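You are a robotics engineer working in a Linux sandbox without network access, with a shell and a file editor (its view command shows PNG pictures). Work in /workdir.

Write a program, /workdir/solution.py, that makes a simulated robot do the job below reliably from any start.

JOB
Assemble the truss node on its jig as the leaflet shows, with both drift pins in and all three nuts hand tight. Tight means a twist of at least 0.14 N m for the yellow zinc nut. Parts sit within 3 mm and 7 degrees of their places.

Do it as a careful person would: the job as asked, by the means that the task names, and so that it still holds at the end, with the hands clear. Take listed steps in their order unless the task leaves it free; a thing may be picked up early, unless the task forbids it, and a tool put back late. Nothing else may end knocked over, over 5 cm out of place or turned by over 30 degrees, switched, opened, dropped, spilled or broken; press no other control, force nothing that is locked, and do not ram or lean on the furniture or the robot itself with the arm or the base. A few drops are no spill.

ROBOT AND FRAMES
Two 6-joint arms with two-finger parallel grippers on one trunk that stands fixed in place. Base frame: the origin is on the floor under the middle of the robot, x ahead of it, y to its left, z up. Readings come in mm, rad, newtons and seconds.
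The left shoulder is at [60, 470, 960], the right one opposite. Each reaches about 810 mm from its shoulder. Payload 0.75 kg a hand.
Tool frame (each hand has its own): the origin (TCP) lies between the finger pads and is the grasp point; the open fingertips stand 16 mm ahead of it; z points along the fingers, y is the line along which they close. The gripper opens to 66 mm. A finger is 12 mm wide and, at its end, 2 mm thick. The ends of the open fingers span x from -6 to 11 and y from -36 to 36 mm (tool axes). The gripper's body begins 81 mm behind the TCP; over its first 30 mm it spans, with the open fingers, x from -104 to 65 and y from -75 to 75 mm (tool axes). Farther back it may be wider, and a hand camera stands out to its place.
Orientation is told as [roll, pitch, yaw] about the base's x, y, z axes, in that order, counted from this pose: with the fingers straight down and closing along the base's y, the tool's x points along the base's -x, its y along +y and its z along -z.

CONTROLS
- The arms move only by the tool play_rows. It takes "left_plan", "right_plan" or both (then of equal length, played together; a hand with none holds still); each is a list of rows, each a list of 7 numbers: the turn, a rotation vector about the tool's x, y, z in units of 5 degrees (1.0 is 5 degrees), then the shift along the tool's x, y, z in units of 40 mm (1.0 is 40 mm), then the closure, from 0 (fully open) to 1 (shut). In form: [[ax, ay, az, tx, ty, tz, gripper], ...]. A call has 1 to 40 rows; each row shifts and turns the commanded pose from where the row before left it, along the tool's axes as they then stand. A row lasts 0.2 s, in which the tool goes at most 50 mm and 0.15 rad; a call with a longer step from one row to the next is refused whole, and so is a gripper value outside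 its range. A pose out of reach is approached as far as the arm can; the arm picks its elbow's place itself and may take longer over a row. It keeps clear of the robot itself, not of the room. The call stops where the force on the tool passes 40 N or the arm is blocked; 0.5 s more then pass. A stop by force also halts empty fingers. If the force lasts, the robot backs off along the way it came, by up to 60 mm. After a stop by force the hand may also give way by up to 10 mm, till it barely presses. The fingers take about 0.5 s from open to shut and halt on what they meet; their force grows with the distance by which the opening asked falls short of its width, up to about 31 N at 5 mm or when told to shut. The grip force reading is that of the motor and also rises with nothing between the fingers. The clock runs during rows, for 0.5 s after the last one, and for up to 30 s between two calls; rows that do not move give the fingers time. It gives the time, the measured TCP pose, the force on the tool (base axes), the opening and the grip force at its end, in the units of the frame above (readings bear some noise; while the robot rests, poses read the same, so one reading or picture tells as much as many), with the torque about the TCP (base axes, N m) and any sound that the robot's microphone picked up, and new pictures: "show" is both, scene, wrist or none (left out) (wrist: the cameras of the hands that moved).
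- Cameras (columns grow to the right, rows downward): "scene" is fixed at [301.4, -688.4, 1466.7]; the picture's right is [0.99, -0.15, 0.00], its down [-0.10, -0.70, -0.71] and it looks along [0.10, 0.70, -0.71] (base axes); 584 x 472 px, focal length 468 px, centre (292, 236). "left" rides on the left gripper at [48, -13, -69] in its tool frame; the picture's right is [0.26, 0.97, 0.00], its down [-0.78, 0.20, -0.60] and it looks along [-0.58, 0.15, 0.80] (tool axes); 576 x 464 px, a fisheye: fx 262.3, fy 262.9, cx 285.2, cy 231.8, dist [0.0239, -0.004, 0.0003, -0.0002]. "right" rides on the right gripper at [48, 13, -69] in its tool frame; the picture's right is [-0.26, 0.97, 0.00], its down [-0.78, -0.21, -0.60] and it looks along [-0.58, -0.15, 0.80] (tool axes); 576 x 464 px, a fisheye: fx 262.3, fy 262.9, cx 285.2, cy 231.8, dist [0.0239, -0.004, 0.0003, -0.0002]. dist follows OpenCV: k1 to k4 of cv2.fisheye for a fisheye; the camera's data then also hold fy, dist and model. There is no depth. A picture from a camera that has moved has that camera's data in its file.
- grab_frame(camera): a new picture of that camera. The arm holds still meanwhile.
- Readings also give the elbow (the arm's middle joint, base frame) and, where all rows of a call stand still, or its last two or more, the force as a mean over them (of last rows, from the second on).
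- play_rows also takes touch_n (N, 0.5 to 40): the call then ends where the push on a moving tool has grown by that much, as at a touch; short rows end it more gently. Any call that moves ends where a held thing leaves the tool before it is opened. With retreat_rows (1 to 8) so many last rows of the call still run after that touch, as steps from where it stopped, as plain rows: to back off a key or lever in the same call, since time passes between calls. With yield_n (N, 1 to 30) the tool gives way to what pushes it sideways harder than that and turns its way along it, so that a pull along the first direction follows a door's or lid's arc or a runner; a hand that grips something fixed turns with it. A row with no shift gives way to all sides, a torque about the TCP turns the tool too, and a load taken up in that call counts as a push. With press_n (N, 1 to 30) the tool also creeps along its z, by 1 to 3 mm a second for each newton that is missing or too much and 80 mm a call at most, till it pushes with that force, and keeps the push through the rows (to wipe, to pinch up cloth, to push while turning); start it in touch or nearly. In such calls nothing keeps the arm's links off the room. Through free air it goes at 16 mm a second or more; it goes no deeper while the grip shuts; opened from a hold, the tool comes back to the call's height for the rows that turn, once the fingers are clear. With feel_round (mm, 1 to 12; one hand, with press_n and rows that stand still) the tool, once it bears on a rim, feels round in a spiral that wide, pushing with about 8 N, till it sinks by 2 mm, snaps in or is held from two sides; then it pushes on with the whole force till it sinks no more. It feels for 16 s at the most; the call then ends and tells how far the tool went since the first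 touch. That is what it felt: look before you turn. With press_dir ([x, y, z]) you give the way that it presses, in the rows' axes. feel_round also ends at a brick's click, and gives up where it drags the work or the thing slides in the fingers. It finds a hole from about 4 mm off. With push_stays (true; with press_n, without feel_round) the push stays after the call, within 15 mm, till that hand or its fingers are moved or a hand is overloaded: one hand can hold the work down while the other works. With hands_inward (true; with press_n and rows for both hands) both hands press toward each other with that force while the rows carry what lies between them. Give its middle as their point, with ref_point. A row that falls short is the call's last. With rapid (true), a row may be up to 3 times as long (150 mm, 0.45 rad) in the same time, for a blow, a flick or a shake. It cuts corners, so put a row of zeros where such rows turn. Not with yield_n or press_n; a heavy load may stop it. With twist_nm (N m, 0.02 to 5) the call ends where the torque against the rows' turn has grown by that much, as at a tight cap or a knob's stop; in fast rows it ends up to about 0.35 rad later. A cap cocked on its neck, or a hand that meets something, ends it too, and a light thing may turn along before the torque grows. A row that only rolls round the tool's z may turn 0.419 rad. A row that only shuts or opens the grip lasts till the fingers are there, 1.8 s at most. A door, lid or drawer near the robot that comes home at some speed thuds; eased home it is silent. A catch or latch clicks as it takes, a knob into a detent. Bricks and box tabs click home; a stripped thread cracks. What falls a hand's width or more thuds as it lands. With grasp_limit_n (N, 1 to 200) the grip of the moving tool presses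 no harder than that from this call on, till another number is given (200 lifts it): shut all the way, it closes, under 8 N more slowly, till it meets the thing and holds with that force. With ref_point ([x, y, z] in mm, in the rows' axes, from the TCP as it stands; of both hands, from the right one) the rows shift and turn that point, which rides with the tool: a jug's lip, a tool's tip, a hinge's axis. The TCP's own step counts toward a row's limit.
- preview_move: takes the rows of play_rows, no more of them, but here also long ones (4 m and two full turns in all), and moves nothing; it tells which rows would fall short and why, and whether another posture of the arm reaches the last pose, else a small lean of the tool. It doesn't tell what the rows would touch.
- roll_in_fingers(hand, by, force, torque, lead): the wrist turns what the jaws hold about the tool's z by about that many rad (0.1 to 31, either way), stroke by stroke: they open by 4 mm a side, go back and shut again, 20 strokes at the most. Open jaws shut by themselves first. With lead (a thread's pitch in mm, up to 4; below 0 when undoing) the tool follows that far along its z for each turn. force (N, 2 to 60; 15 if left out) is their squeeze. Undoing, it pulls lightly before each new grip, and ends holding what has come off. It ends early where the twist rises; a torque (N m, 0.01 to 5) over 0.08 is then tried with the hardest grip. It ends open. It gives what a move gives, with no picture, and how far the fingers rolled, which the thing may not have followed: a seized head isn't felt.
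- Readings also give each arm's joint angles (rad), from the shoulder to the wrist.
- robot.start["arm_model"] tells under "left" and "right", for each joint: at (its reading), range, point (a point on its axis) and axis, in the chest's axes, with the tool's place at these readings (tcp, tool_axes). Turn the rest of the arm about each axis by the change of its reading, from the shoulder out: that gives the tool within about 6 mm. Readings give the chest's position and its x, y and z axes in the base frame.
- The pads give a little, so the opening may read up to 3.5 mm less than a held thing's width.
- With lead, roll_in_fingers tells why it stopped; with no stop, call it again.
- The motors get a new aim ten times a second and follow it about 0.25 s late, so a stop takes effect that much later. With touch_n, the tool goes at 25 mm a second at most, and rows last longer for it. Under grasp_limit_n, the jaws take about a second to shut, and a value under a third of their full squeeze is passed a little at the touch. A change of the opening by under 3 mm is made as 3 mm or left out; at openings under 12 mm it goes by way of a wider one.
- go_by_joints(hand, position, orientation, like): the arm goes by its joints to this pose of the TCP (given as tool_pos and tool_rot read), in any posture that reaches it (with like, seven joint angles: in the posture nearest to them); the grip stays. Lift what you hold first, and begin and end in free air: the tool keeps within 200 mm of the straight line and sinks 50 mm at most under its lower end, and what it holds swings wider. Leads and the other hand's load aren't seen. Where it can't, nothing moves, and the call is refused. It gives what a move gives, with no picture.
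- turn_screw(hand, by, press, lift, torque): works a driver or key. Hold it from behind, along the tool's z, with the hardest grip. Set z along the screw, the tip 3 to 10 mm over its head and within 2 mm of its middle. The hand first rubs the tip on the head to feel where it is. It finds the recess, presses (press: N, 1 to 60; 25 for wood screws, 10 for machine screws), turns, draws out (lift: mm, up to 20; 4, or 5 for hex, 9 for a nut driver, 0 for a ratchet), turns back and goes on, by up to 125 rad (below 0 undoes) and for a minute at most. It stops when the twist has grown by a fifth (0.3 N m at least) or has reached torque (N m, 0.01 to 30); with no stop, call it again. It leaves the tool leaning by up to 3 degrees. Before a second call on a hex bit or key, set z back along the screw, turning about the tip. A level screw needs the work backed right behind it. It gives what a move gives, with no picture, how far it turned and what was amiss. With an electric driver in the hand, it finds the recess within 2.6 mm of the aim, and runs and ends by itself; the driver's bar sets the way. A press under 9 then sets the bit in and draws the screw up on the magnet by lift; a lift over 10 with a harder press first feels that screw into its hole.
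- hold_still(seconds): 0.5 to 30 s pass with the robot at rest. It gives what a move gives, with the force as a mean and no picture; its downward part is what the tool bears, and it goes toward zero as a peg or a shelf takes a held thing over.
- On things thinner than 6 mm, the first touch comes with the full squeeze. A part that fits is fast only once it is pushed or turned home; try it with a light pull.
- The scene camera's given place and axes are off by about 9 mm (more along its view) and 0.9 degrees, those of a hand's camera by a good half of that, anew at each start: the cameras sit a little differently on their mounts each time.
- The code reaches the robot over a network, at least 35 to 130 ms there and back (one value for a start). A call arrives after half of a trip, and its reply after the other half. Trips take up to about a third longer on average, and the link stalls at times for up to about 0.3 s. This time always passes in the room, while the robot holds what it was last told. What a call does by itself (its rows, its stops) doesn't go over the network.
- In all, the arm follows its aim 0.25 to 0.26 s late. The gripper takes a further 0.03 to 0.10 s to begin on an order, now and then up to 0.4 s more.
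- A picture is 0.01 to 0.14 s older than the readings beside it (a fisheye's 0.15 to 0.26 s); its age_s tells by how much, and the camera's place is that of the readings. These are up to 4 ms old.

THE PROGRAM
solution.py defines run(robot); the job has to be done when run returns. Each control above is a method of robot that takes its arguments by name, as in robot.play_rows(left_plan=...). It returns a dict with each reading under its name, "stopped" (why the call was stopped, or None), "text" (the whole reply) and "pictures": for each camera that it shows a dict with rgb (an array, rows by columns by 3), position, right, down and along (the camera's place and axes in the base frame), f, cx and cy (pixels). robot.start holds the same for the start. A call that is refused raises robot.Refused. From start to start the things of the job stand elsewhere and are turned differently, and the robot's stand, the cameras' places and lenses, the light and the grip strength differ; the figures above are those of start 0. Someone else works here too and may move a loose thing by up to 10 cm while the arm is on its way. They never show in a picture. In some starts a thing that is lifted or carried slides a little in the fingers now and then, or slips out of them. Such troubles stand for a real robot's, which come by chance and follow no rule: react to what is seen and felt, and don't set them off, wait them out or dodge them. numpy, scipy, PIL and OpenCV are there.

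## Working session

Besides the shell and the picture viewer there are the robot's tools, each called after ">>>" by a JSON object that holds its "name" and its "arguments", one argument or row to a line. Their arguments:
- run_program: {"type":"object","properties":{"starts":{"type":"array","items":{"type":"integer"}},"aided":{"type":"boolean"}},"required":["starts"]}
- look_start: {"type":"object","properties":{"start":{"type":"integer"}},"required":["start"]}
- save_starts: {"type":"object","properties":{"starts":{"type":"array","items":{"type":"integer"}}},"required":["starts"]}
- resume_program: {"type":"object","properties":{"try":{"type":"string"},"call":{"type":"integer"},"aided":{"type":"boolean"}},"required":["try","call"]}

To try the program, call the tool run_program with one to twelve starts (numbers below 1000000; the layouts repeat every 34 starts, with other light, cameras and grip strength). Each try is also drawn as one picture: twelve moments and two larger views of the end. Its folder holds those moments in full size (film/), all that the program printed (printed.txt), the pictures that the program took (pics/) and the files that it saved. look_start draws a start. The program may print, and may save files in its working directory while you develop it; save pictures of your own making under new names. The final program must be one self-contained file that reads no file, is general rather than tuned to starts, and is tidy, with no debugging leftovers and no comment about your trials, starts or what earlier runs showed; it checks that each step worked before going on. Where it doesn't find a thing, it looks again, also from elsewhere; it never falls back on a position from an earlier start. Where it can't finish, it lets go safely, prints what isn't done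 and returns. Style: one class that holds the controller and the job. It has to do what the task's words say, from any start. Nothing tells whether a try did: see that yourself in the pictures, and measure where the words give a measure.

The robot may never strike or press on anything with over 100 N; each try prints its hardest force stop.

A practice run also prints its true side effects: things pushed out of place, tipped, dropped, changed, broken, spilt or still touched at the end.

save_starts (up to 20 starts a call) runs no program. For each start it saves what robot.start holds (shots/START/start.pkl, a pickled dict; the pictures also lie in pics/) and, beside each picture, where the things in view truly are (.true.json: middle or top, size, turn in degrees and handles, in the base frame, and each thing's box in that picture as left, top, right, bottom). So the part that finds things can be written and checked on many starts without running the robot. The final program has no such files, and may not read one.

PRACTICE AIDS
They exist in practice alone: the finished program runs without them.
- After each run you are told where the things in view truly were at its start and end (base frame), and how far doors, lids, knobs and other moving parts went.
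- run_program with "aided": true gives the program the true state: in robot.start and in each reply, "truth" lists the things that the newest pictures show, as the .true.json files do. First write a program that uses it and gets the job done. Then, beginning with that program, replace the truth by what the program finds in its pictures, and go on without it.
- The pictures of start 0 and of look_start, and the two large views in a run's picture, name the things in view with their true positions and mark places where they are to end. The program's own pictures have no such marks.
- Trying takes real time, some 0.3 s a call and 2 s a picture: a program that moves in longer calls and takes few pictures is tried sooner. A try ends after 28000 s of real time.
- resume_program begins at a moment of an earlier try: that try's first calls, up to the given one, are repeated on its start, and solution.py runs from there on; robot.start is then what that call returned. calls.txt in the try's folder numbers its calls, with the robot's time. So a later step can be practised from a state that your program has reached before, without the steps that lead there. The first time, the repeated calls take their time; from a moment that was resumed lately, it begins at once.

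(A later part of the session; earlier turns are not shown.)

```bash
cd /workdir && wc -l geo.py vis.py arm.py things.py job.py && cat job.py
```

```text
   257 geo.py
   255 vis.py
   133 arm.py
   202 things.py
  1068 job.py
  1915 total
from things import *


# ---------------------------------------------------------------- the job

class TrussJob:
    """Both arms, what is known of the bench, and the steps of the leaflet."""

    SURVEY = [(320, 110, 960, -20), (490, 110, 960, -30), (570, 370, 960, 0), (380, 390, 960, 0)]
    PARKING = (330, 450, 950, 0)
    HOVER = 45.0  # how far above its grip the hand looks at a part
    GAP = 5.0  # between a part and each finger, before the grip
    ASIDE = [(0, 0), (0, 0), (1.2, 0), (-1.2, 0), (0, 1.2), (0, -1.2)]  # where the tries at a stud or socket aim
    TRIES = 25  # moves and searches for one step
    TIGHT = 0.2  # N m: the 0.14 that is asked for, and a margin for the wrist's friction

    def __init__(self, robot):
        self.robot, self.random = robot, np.random.default_rng(0)
        self.arms = [self.make_arm('left', 1, 0), self.make_arm('right', -1, 12)]
        self.steps, self.leaflet, self.furniture, self.parts, self.lost = make_steps(), None, [], [], None
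        self.drags = []
        self.clear_calibration()
        self.take_readings(robot.start)

    # ------------------------------------------------------------ moving

    @staticmethod
    def make_arm(name, side, first):
        return Record(name=name, side=side, shoulder=np.array([60.0, 470 * side, 960]),
                      slot=slice(first, first + 6), camera_slot=slice(first + 6, first + 12),
                      aim=None, drift=np.zeros(6), stickiness=np.ones(6),
                      opening=WIDEST, held=None, load=0.0, parked=True, mishaps=[])

    def take_readings(self, reply):
        for arm in self.arms:
            arm.joints, arm.width = read_joints(arm, reply), reply[arm.name + '_width']
            arm.twist = -forward(arm, arm.joints)[:3, 2] @ reply[arm.name + '_ft_torque']

    def tool(self, arm):
        return forward(arm, arm.joints + arm.offsets)

    def solve(self, arm, tools):
        """The joint readings at which the tool truly has these poses."""
        return backward(arm, tools) - arm.offsets

    def lead(self, arm, joints):
        """How far the aims must lead these joint angles, friction aside."""
        return arm.drift + sag(arm, joints)

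    def play(self, arm, aims, opening, **stops):
        """Sends the motors through these aims, one to a row if the step allows; gives why they stopped, or None."""
        way = [arm.aim]
        for aim in aims:
            step = to_twist(inverse(forward(arm, way[-1])) @ forward(arm, aim))
            lift = np.interp(shoulder_load(arm, aim, arm.load), (12, 13.5, SHOULDER_LIMIT), (0.11, 0.035, 0.012))
            count = max(length(step[:3]) / 46, length(step[3:]) / 0.14, (way[-1] - aim)[1] / lift)
            way += list(np.linspace(way[-1], aim, 2 + int(count))[1:])
        for first in range(0, len(way) - 1, 40):
            batch = np.array(way[first:first + 41])
            tools = forward(arm, batch)
            steps = to_twist(inverse(tools[:-1]) @ tools[1:])
            rows = np.c_[steps[:, 3:] / (5 * DEGREE), steps[:, :3] / 40, np.full(len(steps), 1 - opening / WIDEST)]
            reply = self.robot.play_rows(**{arm.name + '_plan': rows.tolist()}, **stops)
            self.take_readings(reply)
            arm.aim, arm.opening = batch[-1], opening
            if reply['stopped'] or 'out of reach' in reply['text']:
                self.set_aim(arm, arm.joints + sag(arm, arm.joints))
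                return reply['stopped'] or 'short of its aim'
        return None

    def jump(self, arm, aim):
        """Sends the motors straight to an aim near by, more exactly than rows do; gives why they stopped, or None."""
        tool = forward(arm, aim)
        angles = Rotation.from_matrix((tool @ DOWN)[:3, :3]).as_euler('xyz')
        try:
            reply = self.robot.go_by_joints(hand=arm.name, position=place_of(tool).tolist(),
                                            orientation=angles.tolist(), like=np.insert(aim, 2, 0).tolist())
        except self.robot.Refused:
            reply = {**self.robot.hold_still(seconds=0.5), 'stopped': 'kept from its aim'}
        self.take_readings(reply)
        arm.aim = arm.joints if reply['stopped'] else aim
        return reply['stopped']

    def set_aim(self, arm, aim):
        """Rows only add to the commanded pose, so small errors gather in it; this clears them."""
        self.jump(arm, aim)
        arm.drift = np.zeros(6)

    def follow(self, arm, way, pace=28.0, opening=None, free=True, direct=False, **stops):
        """Goes through these joint angles at so many mm a row, with the aims leading by sag and friction.

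        A free move teaches the leads, and a stop in it is a mishap; any other move gives why it stopped, or None.
        """
        way = np.vstack([arm.joints, np.clip(way, JOINTS_LOW - 0.08, JOINTS_HIGH + 0.02)])
        tools = forward(arm, way)
        steps = to_twist(inverse(tools[:-1]) @ tools[1:])
        angles = np.maximum(length(steps[:, 3:]), np.abs(np.diff(way, axis=0)).max(1))
        legs = np.maximum(length(steps[:, :3]) / pace, angles / min(0.125, pace / 100))
        along = np.r_[0, np.cumsum(legs + 1e-6)]
        speeds = np.r_[0.3, 0.7, np.ones(int(along[-1])), 0.6, 0.25][-2 - int(2 * along[-1]):]
        joints = np.array([np.interp(np.cumsum(speeds) / speeds.sum() * along[-1], along, column)
                           for column in way.T]).T
        lean_in = np.clip((arm.aim - arm.joints - self.lead(arm, arm.joints)) / friction(arm, arm.joints), -1, 1)
        aims, turning, run = [], arm.joints, np.zeros(6)
        for row, lead, band in zip(joints, self.lead(arm, joints), friction(arm, joints)):
            moves = (np.abs(row - turning) > 0.001) | ((row - turning) * run > 0)
            run = np.where(moves, np.where((row - turning) * run > 0, run, 0) + row - turning, run)
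            lean_in, turning = np.where(moves, np.sign(run), lean_in), np.where(moves, row, turning)
            aims.append(turning + lead + band * lean_in)
        opening = arm.opening if opening is None else opening
        stop = self.jump(arm, aims[-1]) if direct else self.play(arm, aims + aims[-1:], opening, **stops)
        self.loosen(arm, 0.0003 + 0.002 * min(np.abs(way[-1] - way[0]).sum(), 1) if self.jig else 0)
        if free and stop:
            raise RuntimeError(f'the {arm.name} arm was {stop}')
        if free:
            lag, band = arm.aim - arm.joints - self.lead(arm, arm.joints), friction(arm, arm.joints)
            sliding = np.abs(run) > 0.004
            error = np.clip(lag - np.where(sliding, band * lean_in, np.clip(lag, -band, band)), -0.02, 0.02)
            arm.drift = arm.drift + 0.5 * error
            arm.stickiness += 0.2 * sliding * lean_in * error / np.maximum(band, 0.01)
            arm.stickiness = np.clip(arm.stickiness, 0.6, 1.5)
        return stop

    def go(self, arm, tool, pace=15.0, **options):
        """Takes the tool straight to this pose; elbow and wrist make up for a shoulder too burdened to lift."""
        start, shares = self.tool(arm), np.linspace(0, 1, 7)[1:, None]
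        way = self.solve(arm, start @ from_twist(shares * to_twist(inverse(start) @ tool)))
        if shoulder_load(arm, arm.joints, arm.load) > SHOULDER_LIMIT - 0.3:
            slopes = tool_jacobian(arm, arm.joints + arm.offsets) * np.repeat([1, 80], 3)[:, None]
            instead = np.insert(np.linalg.lstsq(np.delete(slopes, 1, 1), -slopes[:, 1], rcond=None)[0], 1, 1)
            way += np.outer(np.maximum(arm.joints[1] - way[:, 1], 0), instead)
        self.follow(arm, way, pace, **options)

    def miss(self, arm, tool, point):
        """How far this point would be from its place, if it rode with the tool to where the tool now is."""
        return carry(self.tool(arm) @ inverse(tool), [point])[0] - point

    def settle(self, arm, tool, point, within):
        """Comes down to a pose, and again, while the point is further off than so many mm along x, y and z.

        The joints stick and jump in small steps, so each try takes a run-up.
        """
        for again in range(5):
            miss = self.miss(arm, tool, point)
            if length(miss / within) < 1:
                break
            if miss[2] < 6:
                self.go(arm, shift(z=10) @ tool, 8, free=False)
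            if not again:
                arm.aim, arm.drift = arm.aim - arm.drift, np.zeros(6)
            self.go(arm, tool, 6, direct=True)

    def travel(self, arm, tool, opening=None):
        """Goes to a pose over everything on the table, no higher than it must."""
        for other in self.arms:
            if other is not arm and not other.parked:
                self.park(other)
        if shoulder_load(arm, arm.joints, arm.load) > SHOULDER_LIMIT:
            self.draw_in(arm)
        self.set_aim(arm, arm.aim - arm.drift)
        ends, hulls = np.array([self.tool(arm), tool]), self.obstacles() if self.jig else []
        points = hand_points(max(arm.opening, arm.width, opening or 0))
        if arm.held:
            points = np.vstack([points, carry(arm.held.frame, arm.held.kind.points)])
        for rise in (0, 20, 45, 75, 110, 150):
            raised = shift(z=np.maximum(ends[:, 2, 3].min() + rise - ends[:, 2, 3], 0)) @ ends
            way = np.linspace(*self.solve(arm, raised), 30)
            swept = carry(forward(arm, way + arm.offsets), points)
            room = np.minimum(nearness(swept, hulls, 25), swept[..., 2] - TABLE).min(1)
            if (room > np.minimum(np.linspace(10, 80, 30), np.linspace(80, 10, 30)).clip(0, 20)).all():
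                break
        arm.parked = False
        self.follow(arm, [*way, self.solve(arm, tool)], 28 if arm.held else 35, opening)

    def lift(self, arm, height):
        self.go(arm, shift(z=height) @ self.tool(arm), 12)

    def draw_in(self, arm):
        """Relieves the shoulder: the elbow lifts the load, the wrist folds it inward, and then the arm comes back."""
        raised = np.r_[arm.joints[:2], max(arm.joints[2] - 0.4, JOINTS_LOW[2] + 0.05), arm.joints[3:]]
        tool, outward = forward(arm, raised), rot_z(-arm.side * raised[0])
        along = (inverse(outward) @ tool)[:3, 2]
        wrist = shift(*place_of(tool) - HAND * tool[:3, 2]) @ outward
        folded = backward(arm, wrist @ rot_y(np.arctan2(along[0], -along[2]) + 0.25) @ inverse(wrist) @ tool)
        self.follow(arm, [raised, np.r_[raised[:3], folded[3:]]], 20)
        self.follow(arm, arm.joints + (0, -0.3, 0.5, 0, -0.4, 0), 20)

    @staticmethod
    def stand(arm, x, y, z, yaw):
        """An upright pose of the tool, given for the left arm and mirrored for the right."""
        return shift(x, y * arm.side, z) @ rot_z(yaw * arm.side * DEGREE) @ DOWN

    def park(self, arm):
        self.travel(arm, self.stand(arm, *self.PARKING))
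        arm.parked = True

    def set_fingers(self, arm, opening):
        self.play(arm, [arm.aim] * 2, opening)

    def set_load(self, arm, load):
        self.loosen(arm, 0.015 * abs(load - arm.load))
        arm.load = load

    # ------------------------------------------------------------ calibrating

    def clear_calibration(self):
        """The covariance, doubt, covers each arm's joint offsets and camera mount, and then the jig's pose."""
        self.jig = None
        self.doubt = block_diag(*[np.eye(6) * (2 * DEGREE) ** 2, spread(5, 0.6)] * 2,
                                spread((15, 15, 0.3), (0.03, 0.03, 3)))
        for arm in self.arms:
            arm.offsets, arm.camera, arm.gains = np.zeros(6), None, np.ones(3, np.float32)

    def loosen(self, arm, angle):
        """Allows for the joints' offsets changing with posture and load."""
        self.doubt[arm.slot, arm.slot] += np.eye(6) * angle ** 2

    def snap(self, arm):
        view = make_view(self.robot.grab_frame(camera=arm.name)['pictures'][arm.name], arm.gains)
        if arm.camera is None:
            arm.camera = inverse(self.tool(arm)) @ view.frame
        view.arm, view.joints, view.width = arm, arm.joints, arm.width
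        return self.place_view(view)

    def place_view(self, view):
        """Puts the view where the latest calibration has it."""
        arm = view.arm
        view.frame = forward(arm, view.joints + arm.offsets) @ arm.camera
        view.fingers = moved_hulls(fingers(view.width).hulls, inverse(arm.camera))
        return view

    def obstacles(self, *ignored):
        """The hulls of the jig, the stands, the leaflet and the parts that lie somewhere, in the base frame."""
        bodies = [self.jig] + self.furniture + [part for part in self.parts if not part.arm]
        return [hull for body in bodies if not any(body is other for other in ignored)
                for hull in moved_hulls(body.kind.shape.hulls, body.frame)]

    def blockers(self, view, *bodies):
        """What may hide these bodies in this view, in the camera's frame."""
        hulls, held = view.fingers + moved_hulls(self.obstacles(*bodies), inverse(view.frame)), view.arm.held
        if held and held is not bodies[0]:
            hulls += moved_hulls(held.kind.shape.hulls, inverse(view.arm.camera) @ held.frame)
        return hulls

    def match(self, view, kind, guess, doubt, blockers):
        """Fits a shape near a guess in the camera's frame; if that goes badly, its paint is searched for first."""
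        fit = track(view, kind.shape, guess, doubt, blockers)
        if fit.share < 0.65:
            start, _ = climb(evidence, [view], kind, view.frame @ guess, doubt, self.random)
            other = track(view, kind.shape, guess, doubt, blockers, start=inverse(view.frame) @ start)
            fit = other if other.count > fit.count else fit
        return fit

    def calibrate(self, view, kind, guess, slope, blockers, least):
        """Learns offsets, mounts and the jig's pose from a fit of the fingers or the jig, if enough edges match."""
        back = adjoint(inverse(guess))
        slope[:, view.arm.camera_slot] = -back
        expected = slope @ self.doubt @ slope.T + back @ spread(0.15, 0.07) @ back.T
        fit = self.match(view, kind, guess, expected, blockers)
        if fit.share < 0.4 or fit.count < least:
            return False
        change, self.doubt = absorb(self.doubt, slope, expected, guess, fit)
        for arm in self.arms:
            arm.offsets = arm.offsets + change[arm.slot]
            arm.camera = arm.camera @ from_twist(change[arm.camera_slot])
        if self.jig:
            nudge = from_twist(to_twist(self.jig.frame @ from_twist(change[-6:]) @ inverse(self.jig.frame)))
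            for body in [self.jig] + self.furniture + [part for part in self.parts if not part.arm]:
                body.frame = nudge @ body.frame
        self.place_view(view)
        return True

    def calibrate_on_fingers(self, view):
        hand = Record(shape=fingers(view.width), probe=finger_probe(view.width))
        bare = Record(**{**vars(view), 'fingers': [], 'open': None})
< truncated lines 283-779 >
...lifts it."""
        move = self.plan(part, step, self.arms)
        if not np.isfinite(move.cost):
            self.forget(part)
        for _ in range(3):
            arm, seen_from = self.feasible(move, part).arm, move.tool
            self.hover(move, part)
            move = self.feasible(self.plan(part, step, [arm], seen_from), part)
            change = to_twist(inverse(seen_from) @ move.tool)
            if length(change[:3]) < 15 and length(change[3:]) < 0.6:
                break
        else:
            raise RuntimeError(f"the {part.kind.name} wasn't seen clearly")
        self.straddle(move, part)
        frame, part.home = inverse(self.tool(arm)) @ part.frame, inverse(self.jig.frame) @ part.frame
        self.set_fingers(arm, 0)
        if not self.grips(arm, move.width, 1.5):
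            self.forget(part)
            raise RuntimeError(f'the fingers missed the {part.kind.name}')
        frame[1, 3] = 0
        part.frame, part.doubt, part.width, part.misses = frame, spread(2, 4), move.width, 0
        part.arm, arm.held = arm, part
        self.set_load(arm, part.kind.mass)
        self.lift(arm, 50 if part.kind is PIN else 35)
        self.see_held(arm)

    @staticmethod
    def grips(arm, width, slack=3.5):
        return -4.5 < arm.width - width < slack

    def see_held(self, arm):
        """Takes a picture to learn where the fingers are over the jig, and how the part, which may slide, sits."""
        part, trials = arm.held, []
        if not self.grips(arm, part.width):
            raise RuntimeError(f"the {part.kind.name} isn't in the {arm.name} hand")
        view, back = self.look(arm), adjoint(inverse(part.frame))
        for slide, pivot, bonus, least in ((1, 0, 1.25, 0), (5, 0, 1, 0), (3, -0.8, 0.9, 0.65), (3, 0.8, 0.9, 0.65)):
            doubt = part.doubt + back @ spread((slide, 0.2, slide), (0.3, 3 * slide, 0.3)) @ back.T
            frame = shift(*TIP) @ rot_y(pivot) @ shift(*-TIP) @ part.frame
            trial = Record(**{**vars(part), 'frame': frame, 'doubt': doubt, 'source': part})
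            fit = self.see(view, trial, 0.05)
            trials.append((fit.count * bonus * (fit.share >= least), trial))
            if fit.share > 0.7:
                break
        best = max(trials, key=lambda pair: pair[0])[1]
        part.frame, part.doubt = best.frame, best.doubt

    def tool_for(self, move, rise):
        """The tool's pose with the held part so far over the move's target."""
        return shift(z=rise) @ self.jig.frame @ move.target @ inverse(move.arm.held.frame)

    def place(self, move):
        """Sets the held part down at the move's target, over its stud or into its socket if it has one."""
        arm, part, step = move.arm, move.arm.held, move.step
        entry = step.entry if step else 0
        self.travel(arm, self.tool_for(move, entry + 26))
        self.see_held(arm)
        self.go(arm, self.tool_for(move, entry + (13 if step else 6)), 10)
        if step and not self.enter(move):
            step.misses, part.misses = step.misses + 1, part.misses + 1
            raise RuntimeError(f"the {step.name} didn't go on")
        if step and step.turn:
            self.go(arm, self.tool(arm), free=False)
            frame = self.on_stud(step, THREAD, heading(self.tool(arm) @ part.frame))
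        else:
            self.go(arm, self.tool_for(move, -1.5), 6, free=False)
            if not step and length(place_of(self.tool(arm)) - place_of(self.tool_for(move, 0))) > 12:
                raise RuntimeError(f"the {part.kind.name} couldn't be put down")
            self.set_load(arm, 0)
            self.go(arm, self.tool_for(move, -1.5), 6, free=False)
            frame = self.jig.frame @ (step.frame if step else move.target)
        part.frame, part.arm, arm.held = frame, None, None
        self.set_load(arm, 0)
        self.let_go(arm, part.width)
        if step and step.shows:
            self.confirm(arm, part, spread(0.7, 1.5))

    def enter(self, move):
        """One try at getting the held part onto its stud, into its socket or into the thread."""
        arm, step = move.arm, move.step
        axis, aside = place_of(self.jig.frame @ step.axis), shift(*self.ASIDE[step.misses % len(self.ASIDE)])
        self.see_held(arm)
        over = aside @ self.tool_for(move, step.entry + 3)
        self.settle(arm, over, axis, (0.65, 0.65, 2.5))
        if length(self.miss(arm, over, axis)[:2]) > 3:
            return False
        if step.turn:
            return self.catch_thread(arm, shift(z=-7.5) @ over, axis, step.turn)
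        for push in (8, 13):
            self.go(arm, aside @ self.tool_for(move, step.entry - push), 4, free=False)
            self.see_held(arm)
            depth = -self.miss(arm, self.tool_for(move, step.entry), axis)[2]
            if not 1.5 < depth < 5:
                break
        return depth >= 5

    def catch_thread(self, arm, pressed, axis, turn):
        """Presses the held nut on its stud and turns it; it has caught if a light pull then doesn't take it along."""
        self.go(arm, pressed, 4, free=False)
        self.swing(arm, pressed, axis, turn, 6, free=False)
        low = self.tool(arm)
        self.go(arm, shift(z=6) @ low, 4, free=False)
        if self.miss(arm, low, axis)[2] < 3:
            return True
        self.go(arm, shift(z=16) @ low, 4, free=False)
        return self.miss(arm, low, axis)[2] < 8 or not self.grips(arm, arm.held.width)

    def let_go(self, arm, width):
        self.set_fingers(arm, min(width + 2 * self.GAP, WIDEST))
        self.go(arm, shift(z=self.HOVER) @ self.tool(arm), 12)
        self.set_fingers(arm, WIDEST)

    # ------------------------------------------------------------ running a nut down

    def on_stud(self, step, height, yaw):
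        """The pose of a step's nut so far over its seat."""
        return shift(*place_of(self.jig.frame @ step.frame @ shift(z=height))) @ rot_z(yaw)

    def swing(self, arm, tool, axis, angle, pace=15.0, sink=0.0, **options):
        """Takes the tool from this pose clockwise round an upright axis, sinking so far on the way."""
        shares = np.linspace(0, 1, 2 + int(abs(angle) / 0.1))
        tools = shift(*axis) @ shift(z=-sink * shares) @ rot_z(-angle * shares) @ shift(*-axis) @ tool
        return self.follow(arm, self.solve(arm, tools), pace, **options)

    def tighten(self, nut, step):
        """Runs a nut down stroke by stroke, till the wrist's torque shows it tight."""
        strokes = self.feasible(self.plan_strokes(nut), nut)
        arm, wide, tight, stops = strokes.arm, SPANNER.widths[0] + 14, False, 0
        height = place_of(inverse(self.jig.frame @ step.frame) @ nut.frame)[2]
        start = (strokes.first - heading(nut.frame) + 0.1) % FLAT - 0.1

        def nut_at(angle):
            return self.on_stud(step, max(height, 0), strokes.first - angle)

        self.travel(arm, shift(z=20) @ nut_at(start) @ strokes.grip, wide)
        self.look(arm)
        axis = place_of(nut_at(0))
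        while height > -2 * PITCH and stops < 6:
            self.settle(arm, nut_at(start) @ strokes.grip, axis, (2.5, 2.5, 2))
            self.set_fingers(arm, 0)
            if not self.grips(arm, SPANNER.widths[0]):
                self.forget(nut)
                raise RuntimeError(f'the fingers missed the {step.name}')
            span = max(strokes.span - start, 0.3)
            stop = self.swing(arm, nut_at(start) @ strokes.grip, axis, span, 6 if height < LEAD * (span + 1) else 15,
                              np.clip(height, 0, LEAD * span), free=False, twist_nm=0.15)
            stops += bool(stop)
            tight = (stop or arm.twist > 0.15) and self.proof_twist(arm, axis) > self.TIGHT
            reached = (strokes.first - heading(self.tool(arm) @ inverse(strokes.grip)) + 0.5) % (2 * np.pi) - 0.5
            height -= LEAD * max(reached - start, 0.3)
            nut.frame, start = nut_at(reached), (reached + 0.1) % FLAT - 0.1
            if tight:
                break
            self.set_fingers(arm, wide)
            self.set_aim(arm, arm.aim - arm.drift)
            self.swing(arm, nut.frame @ strokes.grip, axis, start - reached)
        self.let_go(arm, SPANNER.widths[0])
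        self.confirm(arm, nut, spread((0.3, 0.3, 2), (0.5, 0.5, 12)))
        nut.fast = tight and self.misfit(nut, step.frame) < 3

    def proof_twist(self, arm, axis):
        """Turns a little further in steps, and gives the torque that the nut bore, in N m."""
        tool, twists = self.tool(arm), []
        for angle in np.arange(4) * 0.05:
            self.swing(arm, shift(*axis) @ rot_z(-angle) @ shift(*-axis) @ tool, axis, 0.05, free=False)
            twists.append(arm.twist)
        self.go(arm, self.tool(arm), free=False)
        return np.mean(sorted(twists)[-2:])

    # ------------------------------------------------------------ the leaflet's steps

    def misfit(self, part, frame):
        """How far a part's ends are from where they would be at this pose on the jig."""
        ends = part.kind.ends
        return length(carry(self.jig.frame @ frame @ part.kind.twins, ends) - carry(part.frame, ends)).max(1).min()

    def is_placed(self, part, step):
        if part.arm:
            return False
        if step.turn:
            return min(self.misfit(part, shift(z=rise) @ step.frame) for rise in range(0, 13, 2)) < 4.5
        return self.misfit(part, step.frame) < 2.5

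    def is_in_the_way(self, part, step):
        """Whether a loose part lies where this step's part is to go, or would be hard to take from there afterwards."""
        future = moved_hulls(step.kind.shape.hulls, self.jig.frame @ step.frame)
        above = carry(shift(z=np.arange(0, 40, 8)) @ part.frame, part.kind.points)
        gap, hulls = nearness(above, future, 60).min(), self.obstacles(part)
        if not 4 < gap < 60:
            return gap < 60
        before, after = (self.grip_costs(part.kind, part.frame[None], around)[0] for around in (hulls, hulls + future))
        return after > before + 1 or np.isinf(after)

    def choose(self, step):
        """The part to move next: the one in the hand, one in the way, or the handiest of the step's kind."""
        loose = [part for part in self.parts if not part.step]
        own = [part for part in loose if part.kind is step.kind]
        urgent = [part for part in loose if part.arm or part.kind is step.kind and self.is_placed(part, step)]
        urgent = urgent or [part for part in loose if part.kind is not step.kind and self.is_in_the_way(part, step)]
        if urgent or len(own) < 2:
            return next(iter(urgent + own), None)
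        return min(own, key=lambda part: self.plan(part, step, self.arms).cost + self.misfit(part, step.frame) / 500)

    def attempt(self, step):
        """One move toward a step: a search, a part taken to its place or to a spot, or a nut run down.

        A nut that is still missing is looked for at the step's place before that is covered.
        """
        if not self.jig:
            self.survey()
        if self.lost and self.lost[0] is step.kind and not step.shows and self.feel_for(step):
            return
        if self.lost:
            self.search(*self.lost)
        if step.tries == 1 and self.missing(NUT):
            self.search(NUT, place_of(self.jig.frame @ step.frame))
        part = self.part_at(step) or self.choose(step)
        if not part:
            self.search(step.kind)
            if step.turn and step.tries > 1 and not self.choose(step):
                # A nut may not show against the yellow brace, so the fingers feel for it on the stud.
                frame = self.on_stud(step, 0, 0)
                self.parts.append(Record(kind=NUT, frame=frame, arm=None, step=step.name, fast=False))
        elif part.step:
            self.tighten(part, step)
        else:
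            goal = step if part.kind is step.kind else None
            if not (goal and self.is_placed(part, step)):
                self.move(part, goal)
            if goal and self.is_placed(part, step):
                part.step, part.fast = step.name, not step.turn

    def move(self, part, step):
        """Takes a part toward its step's place, or aside; after three misses it is put down for a new grip."""
        if not part.arm:
            if self.free_up(part):
                return
            self.pick(part, step)
        self.place(self.plan(part, step if part.misses < 3 else None, [part.arm]))
        if part.misses >= 3 and part.kind is PIN:
            self.review_braces()

    def review_braces(self):
        """A brace that has been turned away from its socket has to be laid again."""
        for step in self.steps:
            brace = self.part_at(step)
            if brace and 'brace' in step.name:
                for view in self.look_near(place_of(brace.frame))[-1:]:
                    self.inspect(view, brace)
                if not self.is_placed(brace, step):
                    brace.step = None

    def part_at(self, step):
        return next((part for part in self.parts if part.step == step.name), None)

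    def undone(self):
        return [step for step in self.steps if not any(part.step == step.name and part.fast for part in self.parts)]

    def recover(self):
        """After a mishap: forgets what has left a hand, opens empty fingers, and raises a hand that is low."""
        for arm in self.arms:
            arm.mishaps += [] if arm.parked else [self.tool(arm)]
            if arm.held and not self.grips(arm, arm.held.width):
                self.forget(arm.held)
            if not arm.held and arm.opening < WIDEST:
                self.set_fingers(arm, min(arm.width + 2 * self.GAP, WIDEST))
            if self.tool(arm)[2, 3] < TABLE + 90:
                self.lift(arm, 35)

    def carefully(self, action, *arguments):
        """Does something; a mishap is reported and recovered from."""
        for move in (lambda: action(*arguments), self.recover, self.recover, self.recover):
            try:
                return move()
            except (RuntimeError, ValueError, self.robot.Refused) as mishap:
                print(mishap)

    def put_down(self, arm):
        if arm.held:
            self.place(self.plan(arm.held, None, [arm]))

    def run(self):
        while self.undone() and self.undone()[0].tries < self.TRIES:
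            step = self.undone()[0]
            if not step.tries:
                self.arms[0].mishaps, self.arms[1].mishaps, self.drags = [], [], []
            step.tries += 1
            self.carefully(self.attempt, step)
        for arm in sorted(self.arms, key=lambda arm: arm.parked):
            for action in (self.put_down, self.put_down, self.park):
                self.carefully(action, arm)
        left = [step.name for step in self.undone()]
        print('Not done: ' + ', '.join(left) if left else 'The truss node is assembled.')


def run(robot):
    TrussJob(robot).run()
```

```bash
cd /workdir && sed -n 283,540p job.py
```

```text
        shape = join(JIG.shape, *(moved(part.kind.shape, inverse(self.jig.frame) @ part.frame) for part in braces))
        slope = np.eye(len(self.doubt))[-6:]
        slope[:, arm.slot] = -adjoint(inverse(arm.camera @ guess)) @ tool_jacobian(arm, view.joints + arm.offsets)
        blockers = self.blockers(view, self.jig, *braces)
        return self.calibrate(view, Record(shape=shape, probe=JIG.probe), guess, slope, blockers, least)

    def find_upright(self, kind, views, low, high):
        """The best pose on the table, within these bounds of x, y and yaw, and its evidence."""
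        x, y, yaw = self.random.uniform(low, high, (3000, 3)).T
        poses = shift(x, y, TABLE) @ rot_z(yaw)
        start = poses[evidence(views, kind, poses).argmax()]
        return climb(evidence, views, kind, start, spread((15, 20, 0.01), (0.01, 0.01, 4)), self.random)

    def find_jig(self, views):
        """Finds the cameras' mounts from the fingers, then the jig, and from that the joints' offsets."""
        for view in views:
            self.calibrate_on_fingers(view)
        frame, score = self.find_upright(JIG, [self.place_view(view) for view in views], (250, -250, -0.4),
                                         (500, 250, 0.4))
        if score < 1:
            return False
        self.jig = Record(kind=JIG, frame=frame)
        views = sorted(views, key=lambda view: -evidence([view], JIG, frame[None])[0])
        for arm in self.arms:
            self.balance(arm, [view for view in views if view.arm is arm])
        missed = [view for view in views if not self.calibrate_on_jig(view, 200)]
        missed = [view for view in missed if not self.calibrate_on_jig(view, 60)]
        return all(sum(view.arm is arm for view in views) > sum(view.arm is arm for view in missed)
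                   for arm in self.arms)

    def balance(self, arm, views):
        """Sets the camera's colour gains so that the jig's two paints look as they should."""
        logs = []
        for paint in (BLUE, RED):
            points = carry(self.jig.frame, JIG.probe.points[(JIG.probe.paint == paint) & (JIG.probe.weight > 0)])
            colours = np.vstack([colours_at(view, points, paint) for view in views])
            if len(colours) < 10:
                return
            logs.append(np.median(np.log(colours + 4), 0))
        gains = np.exp(JIG_COLOUR - np.mean(logs, 0)).astype(np.float32)
        arm.gains = arm.gains * gains
        for view in views:
            view.rgb, view.paints = view.rgb * gains, None

    # ------------------------------------------------------------ finding the parts

    def see(self, view, part, noise=0.15):
        """Fits a part to a view whose own place is good to so many mm, and takes the result if it is sound."""
        guess = inverse(view.arm.camera if part.arm else view.frame) @ part.frame
        back = adjoint(inverse(guess))
        expected = part.doubt + back @ spread(noise, noise / 5) @ back.T
        fit = self.match(view, part.kind, guess, expected, self.blockers(view, part.source or part))
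        if fit.share > 0.35 and fit.count > 8:
            change, part.doubt = absorb(part.doubt, np.eye(6), expected, guess, fit)
            part.frame = part.frame @ from_twist(change)
        return fit

    def examine(self, kind, frame, views, mm, noise, source=None):
        """The best fit to the views of a part that lies near this pose: flat or upright, unless it plainly leans."""
        weights = np.array([evidence([view], kind, frame[None])[0] for view in views])
        views = [views[i] for i in np.argsort(-weights)[:3] if weights[i] > 0.25 * weights.max()] or views[:1]
        starts, flats = [(start, 1.0) for start in frame @ kind.variants], levelled(frame) @ kind.variants
        if kind is TUBE:
            clear, doubt = self.without_alike(views, kind, source), spread((3 * mm, 1.5 * mm, 1.5 * mm), (12, 5, 5))
            starts = [climb(overlap, clear, kind, start, doubt, self.random, 9, 64) for start, _ in starts]
            starts = [(start, 1.0) for start, _ in sorted(starts, key=lambda pair: -pair[1])[:3]]
        elif kind is not PIN or lean(frame) < 25 * DEGREE:
            starts += [(flat, 1.5 if lean(frame) < 20 * DEGREE else 1.1) for flat in flats]
        if kind is not TUBE and lean(frame) > 45 * DEGREE:
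            starts += [(tipped(frame, turn), 1.0) for turn in (-0.4, 0, 0.4)]
        if kind is WASHER or kind is NUT:
            starts += [(mirrored(flat, place_of(views[0].frame)), 0.8) for flat in flats]
        trials = []
        for start, bonus in starts:
            tilt = 0.3 if bonus > 1 else 10
            trial = Record(kind=kind, frame=start, doubt=spread(mm, (tilt, tilt, 10)), arm=None, source=source,
                           step=None, fast=False)
            fits = [self.see(view, trial, noise) for view in views]
            trial.count = sum(fit.count for fit in fits)
            trial.share = trial.count / max(sum(fit.seen for fit in fits), 12)
            if kind is TUBE:
                bonus -= 0.7 * paint_share(views, carry(trial.frame, ring(circle(3, 8, (*kind.holes, 0)), 2)), RED)
            trials.append((trial.count * trial.share ** 2 * bonus, trial))
        return max(trials, key=lambda pair: pair[0])[1]

    def without_alike(self, views, kind, *ignored):
        """Copies of the views in which known things of this kind's paint don't count."""
        alike = [hull for hull in self.obstacles(*ignored)
                 if hull.paint == kind.paint or (hull.paint, kind.paint) == (YELLOW, ZINC)]
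        return [without(view, alike) for view in views]

    def candidates(self, kind, views):
        """Poses where the views show the paint and outline of this kind, the likeliest first."""
        obstacles, views, poses, doubts, found = self.obstacles(), self.without_alike(views, kind), [], [], []
        for stance, low, high in kind.stances:
            count, rise = (20 if kind.half.max() < 20 else 100), np.abs(stance[2, :3]) @ kind.half / 2
            spots = np.vstack([painted_spots(view, kind.paint, TABLE + low, TABLE + high + rise, kind.area, count,
                                             self.random) for view in views])
            spots = spots[(np.abs(spots[:, :2] - (500, 0)) < (370, 700)).all(1) & (distance(spots, obstacles) > -3)]
            spots[:, 2] = np.minimum(spots[:, 2], TABLE + high)
            if kind is NUT:
                spots = spots[self.gaps(spots - (0, 0, 2 * rise), self.leaflet) < 8]
            poses += list(shift(*spots.T) @ rot_z(self.random.uniform(0, 2 * np.pi, len(spots))) @ stance)
            doubts += [spread(np.minimum(2 + kind.half / 8, (high - low) / 2), 2 if high - low < 5 else 8)] * len(spots)
        poses = np.reshape(poses, (-1, 4, 4))
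        shown = np.array([~hidden(place_of(view.frame), place_of(poses), obstacles, -3) for view in views])
        scores = (shown * [evidence([view], kind, poses) for view in views]).sum(0)
        while len(found) < 3 * kind.count + 2 and scores.max(initial=0) > 0.15:
            best = scores.argmax()
            clear = list(compress(views, shown[:, best]))
            found.append(climb(evidence, clear, kind, poses[best], doubts[best], self.random, 8, 100))
            near = distance(carry(inverse(found[-1][0]), place_of(poses)), kind.shape.hulls) < 8
            near |= length(place_of(poses) - place_of(poses[best])) < 12
            scores[near & (np.abs(lean(poses) - lean(poses[best])) < 1)] = 0
        return sorted(found, key=lambda pair: -pair[1])

    def gaps(self, points, *ignored):
        """How far each point is from the table and from all that stands on it."""
        return np.minimum(distance(points, self.obstacles(*ignored)), points[..., 2] - TABLE)

    def is_free(self, kind, frame):
        """Whether a part could be at this pose: not within another thing, and not one that is known already."""
        inside = self.gaps(carry(frame, kind.probe.points[kind.probe.weight > 0])) < -4
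        others = [length(place_of(part.frame) - place_of(frame)) for part in self.parts
                  if part.kind is kind and not part.arm]
        return inside.mean() < (0.55 if kind is PIN and lean(frame) < 0.3 else 0.25) and min(others, default=99) > 15

    def likelihood(self, part):
        """How likely a part is to lie as it seems to: best on a seat, and hardly in the air."""
        seats = [carry(body.frame, [seat])[0] for body in self.furniture
                 for kind, seat in body.kind.seats if kind is part.kind]
        if part.kind is PIN:
            seats += list(place_of(self.jig.frame @ SOCKETS @ shift(z=55)))
        if any(length(seat - place_of(part.frame)) < 12 for seat in seats):
            return 4.0
        afloat = self.gaps(carry(part.frame, part.kind.points), self.leaflet).min()
        usual = lean(part.frame) > 0.5 if part.kind is PIN and len(seats) > 2 else lean(part.frame) < 0.2
        resting = ramp(afloat, 13, 4) if part.kind is NUT else ramp(afloat, 60, 18)
        return resting * (1 if usual else 0.4 if part.kind is PIN else 0.7)

    def missing(self, kind):
        return kind.count - sum(part.kind is kind for part in self.parts)

    def find_parts(self, views, kinds):
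        """Adds the missing parts of these kinds that the views show."""
        for kind in filter(self.missing, kinds):
            found = []
            for frame, score in self.candidates(kind, views):
                if score > 0.4:
                    part = self.examine(kind, frame, views, 4, 1.0)
                    part.score = part.count * score * self.likelihood(part)
                    found.append(part)
            for part in sorted(found, key=lambda part: -part.score):
                if self.missing(kind) and part.share > 0.3 and part.score > 0 and self.is_free(kind, part.frame):
                    self.parts.append(part)
            self.find_stands()

    def find_stands(self):
        """Places each stand so that as many loose parts as possible lie on its seats."""
        for stand in (HOLDER, REST):
            pairs = [(np.array(seat), place_of(part.frame)) for kind, seat in stand.seats
                     for part in self.parts if part.kind is kind and not part.arm]
            known = next((body for body in self.furniture if body.kind is stand), None)
            frames = [known.frame] if known else []
            for (seat_a, at_a), (seat_b, at_b) in combinations(pairs, 2):
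                yaw = wrap(np.arctan2(*(at_b - at_a)[1::-1]) - np.arctan2(*(seat_b - seat_a)[1::-1]))
                if abs(yaw) < 70 * DEGREE and length(seat_b - seat_a) > 1:
                    at, seat = (at_a + at_b)[:2] / 2, (seat_a + seat_b)[:2] / 2
                    frames.append(shift(*at, TABLE) @ rot_z(yaw) @ shift(*-seat))
            counts = [sum(length(carry(frame, [seat])[0] - at) < 7 for seat, at in pairs) for frame in frames]
            if max(counts, default=0) >= 2:
                self.furniture = [body for body in self.furniture if body is not known]
                self.furniture.append(Record(kind=stand, frame=frames[np.argmax(counts)]))

    def look(self, arm):
        view = self.snap(arm)
        self.calibrate_on_jig(view, 15)
        return view

    def look_round(self, arm, aside):
        views = []
        for x, y, z, yaw in self.SURVEY:
            self.travel(arm, shift(*aside) @ self.stand(arm, x, y, z, yaw), WIDEST)
            views.append(self.look(arm) if self.jig else self.snap(arm))
        return views

    def survey(self):
        for arm in self.arms:
            self.set_aim(arm, self.solve(arm, self.stand(arm, *self.PARKING)))
        views = [view for arm in self.arms for view in self.look_round(arm, self.random.uniform(-12, 12, 3))]
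        if not self.find_jig(views):
            self.clear_calibration()
            raise RuntimeError("the jig wasn't found")
        views = [self.place_view(view) for view in views]
        frame, score = self.find_upright(LEAFLET, views, (560, -300, -0.5), (850, 300, 0.5))
        if score > 1:
            self.leaflet = Record(kind=LEAFLET, frame=frame)
            self.furniture.append(self.leaflet)
        self.find_parts(views, KINDS)
        for arm in self.arms[::-1]:
            if any(map(self.missing, KINDS)):
                views += self.look_round(arm, (30, -50 * arm.side, -15))
                self.find_parts([self.place_view(view) for view in views], KINDS)

    def look_near(self, point):
        """Two views of a place from well above it, by the arm that reaches there best."""
        tilts, options = np.arange(0, 60, 10) * DEGREE, []
        for arm in self.arms:
            bearing = np.arctan2(*(point - arm.shoulder)[1::-1])
            tools = (shift(*point) @ rot_z(bearing) @ shift(y=np.array([[-50], [50]])) @ rot_y(-tilts) @ DOWN
                     @ shift(z=-190))
            costs = strain(self.solve(arm, tools)).sum(0) + 4 * tilts ** 2 + 0.5 * arm.parked
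            options.append((costs.min(), arm, tools[:, costs.argmin()]))
        cost, arm, tools = min(options, key=lambda option: option[0])
        views = []
        for tool in tools if np.isfinite(cost) else []:
            self.travel(arm, tool, WIDEST)
            views.append(self.look(arm))
        return views

    def forget(self, part):
        """Drops a part from what is known, keeping only where it last was."""
        self.parts = [other for other in self.parts if other is not part]
        self.lost = part.kind, place_of(self.tool(part.arm) @ part.frame if part.arm else part.frame)
        if part.arm:
            self.set_load(part.arm, 0)
            part.arm.held = None

    def search(self, kind, point=None):
        """Looks for a missing part: first near the point where it was lost, then all round."""
        count, self.lost = self.missing(kind), None
        views = self.look_near(np.r_[point[:2], TABLE + 20]) if point is not None else []
        for arm in [None] + sorted(self.arms, key=lambda arm: arm.parked):
            views += self.look_round(arm, self.random.uniform(-25, 25, 3)) if arm else []
            if views:
                self.find_parts([self.place_view(view) for view in views], [kind])
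            if self.missing(kind) < count:
                break

    def inspect(self, view, part, felt=False):
        """Measures a part in a close view of it; if it doesn't show, and hasn't been felt there, it is lost."""
        found = self.examine(part.kind, part.frame, [view], 4, 0.15, part)
        if found.share > 0.45 and found.count > 20:
            part.frame, part.doubt = found.frame, found.doubt
        elif not felt:
            self.forget(part)
            raise RuntimeError(f"the {part.kind.name} isn't where it was")

    def confirm(self, arm, part, doubt):
        """Looks whether a part is at the place where it was fitted, and else where it has got to."""
        view, trial = self.look(arm), Record(**{**vars(part), 'doubt': doubt, 'source': part})
        fit = self.see(view, trial)
        if fit.share > 0.7 or (fit.share > 0.45 and 1.4 * fit.count
                               > self.examine(part.kind, part.frame, [view], 4, 0.15, part).count):
            part.frame = trial.frame
        else:
            self.inspect(view, part, felt=part.kind is NUT)
```

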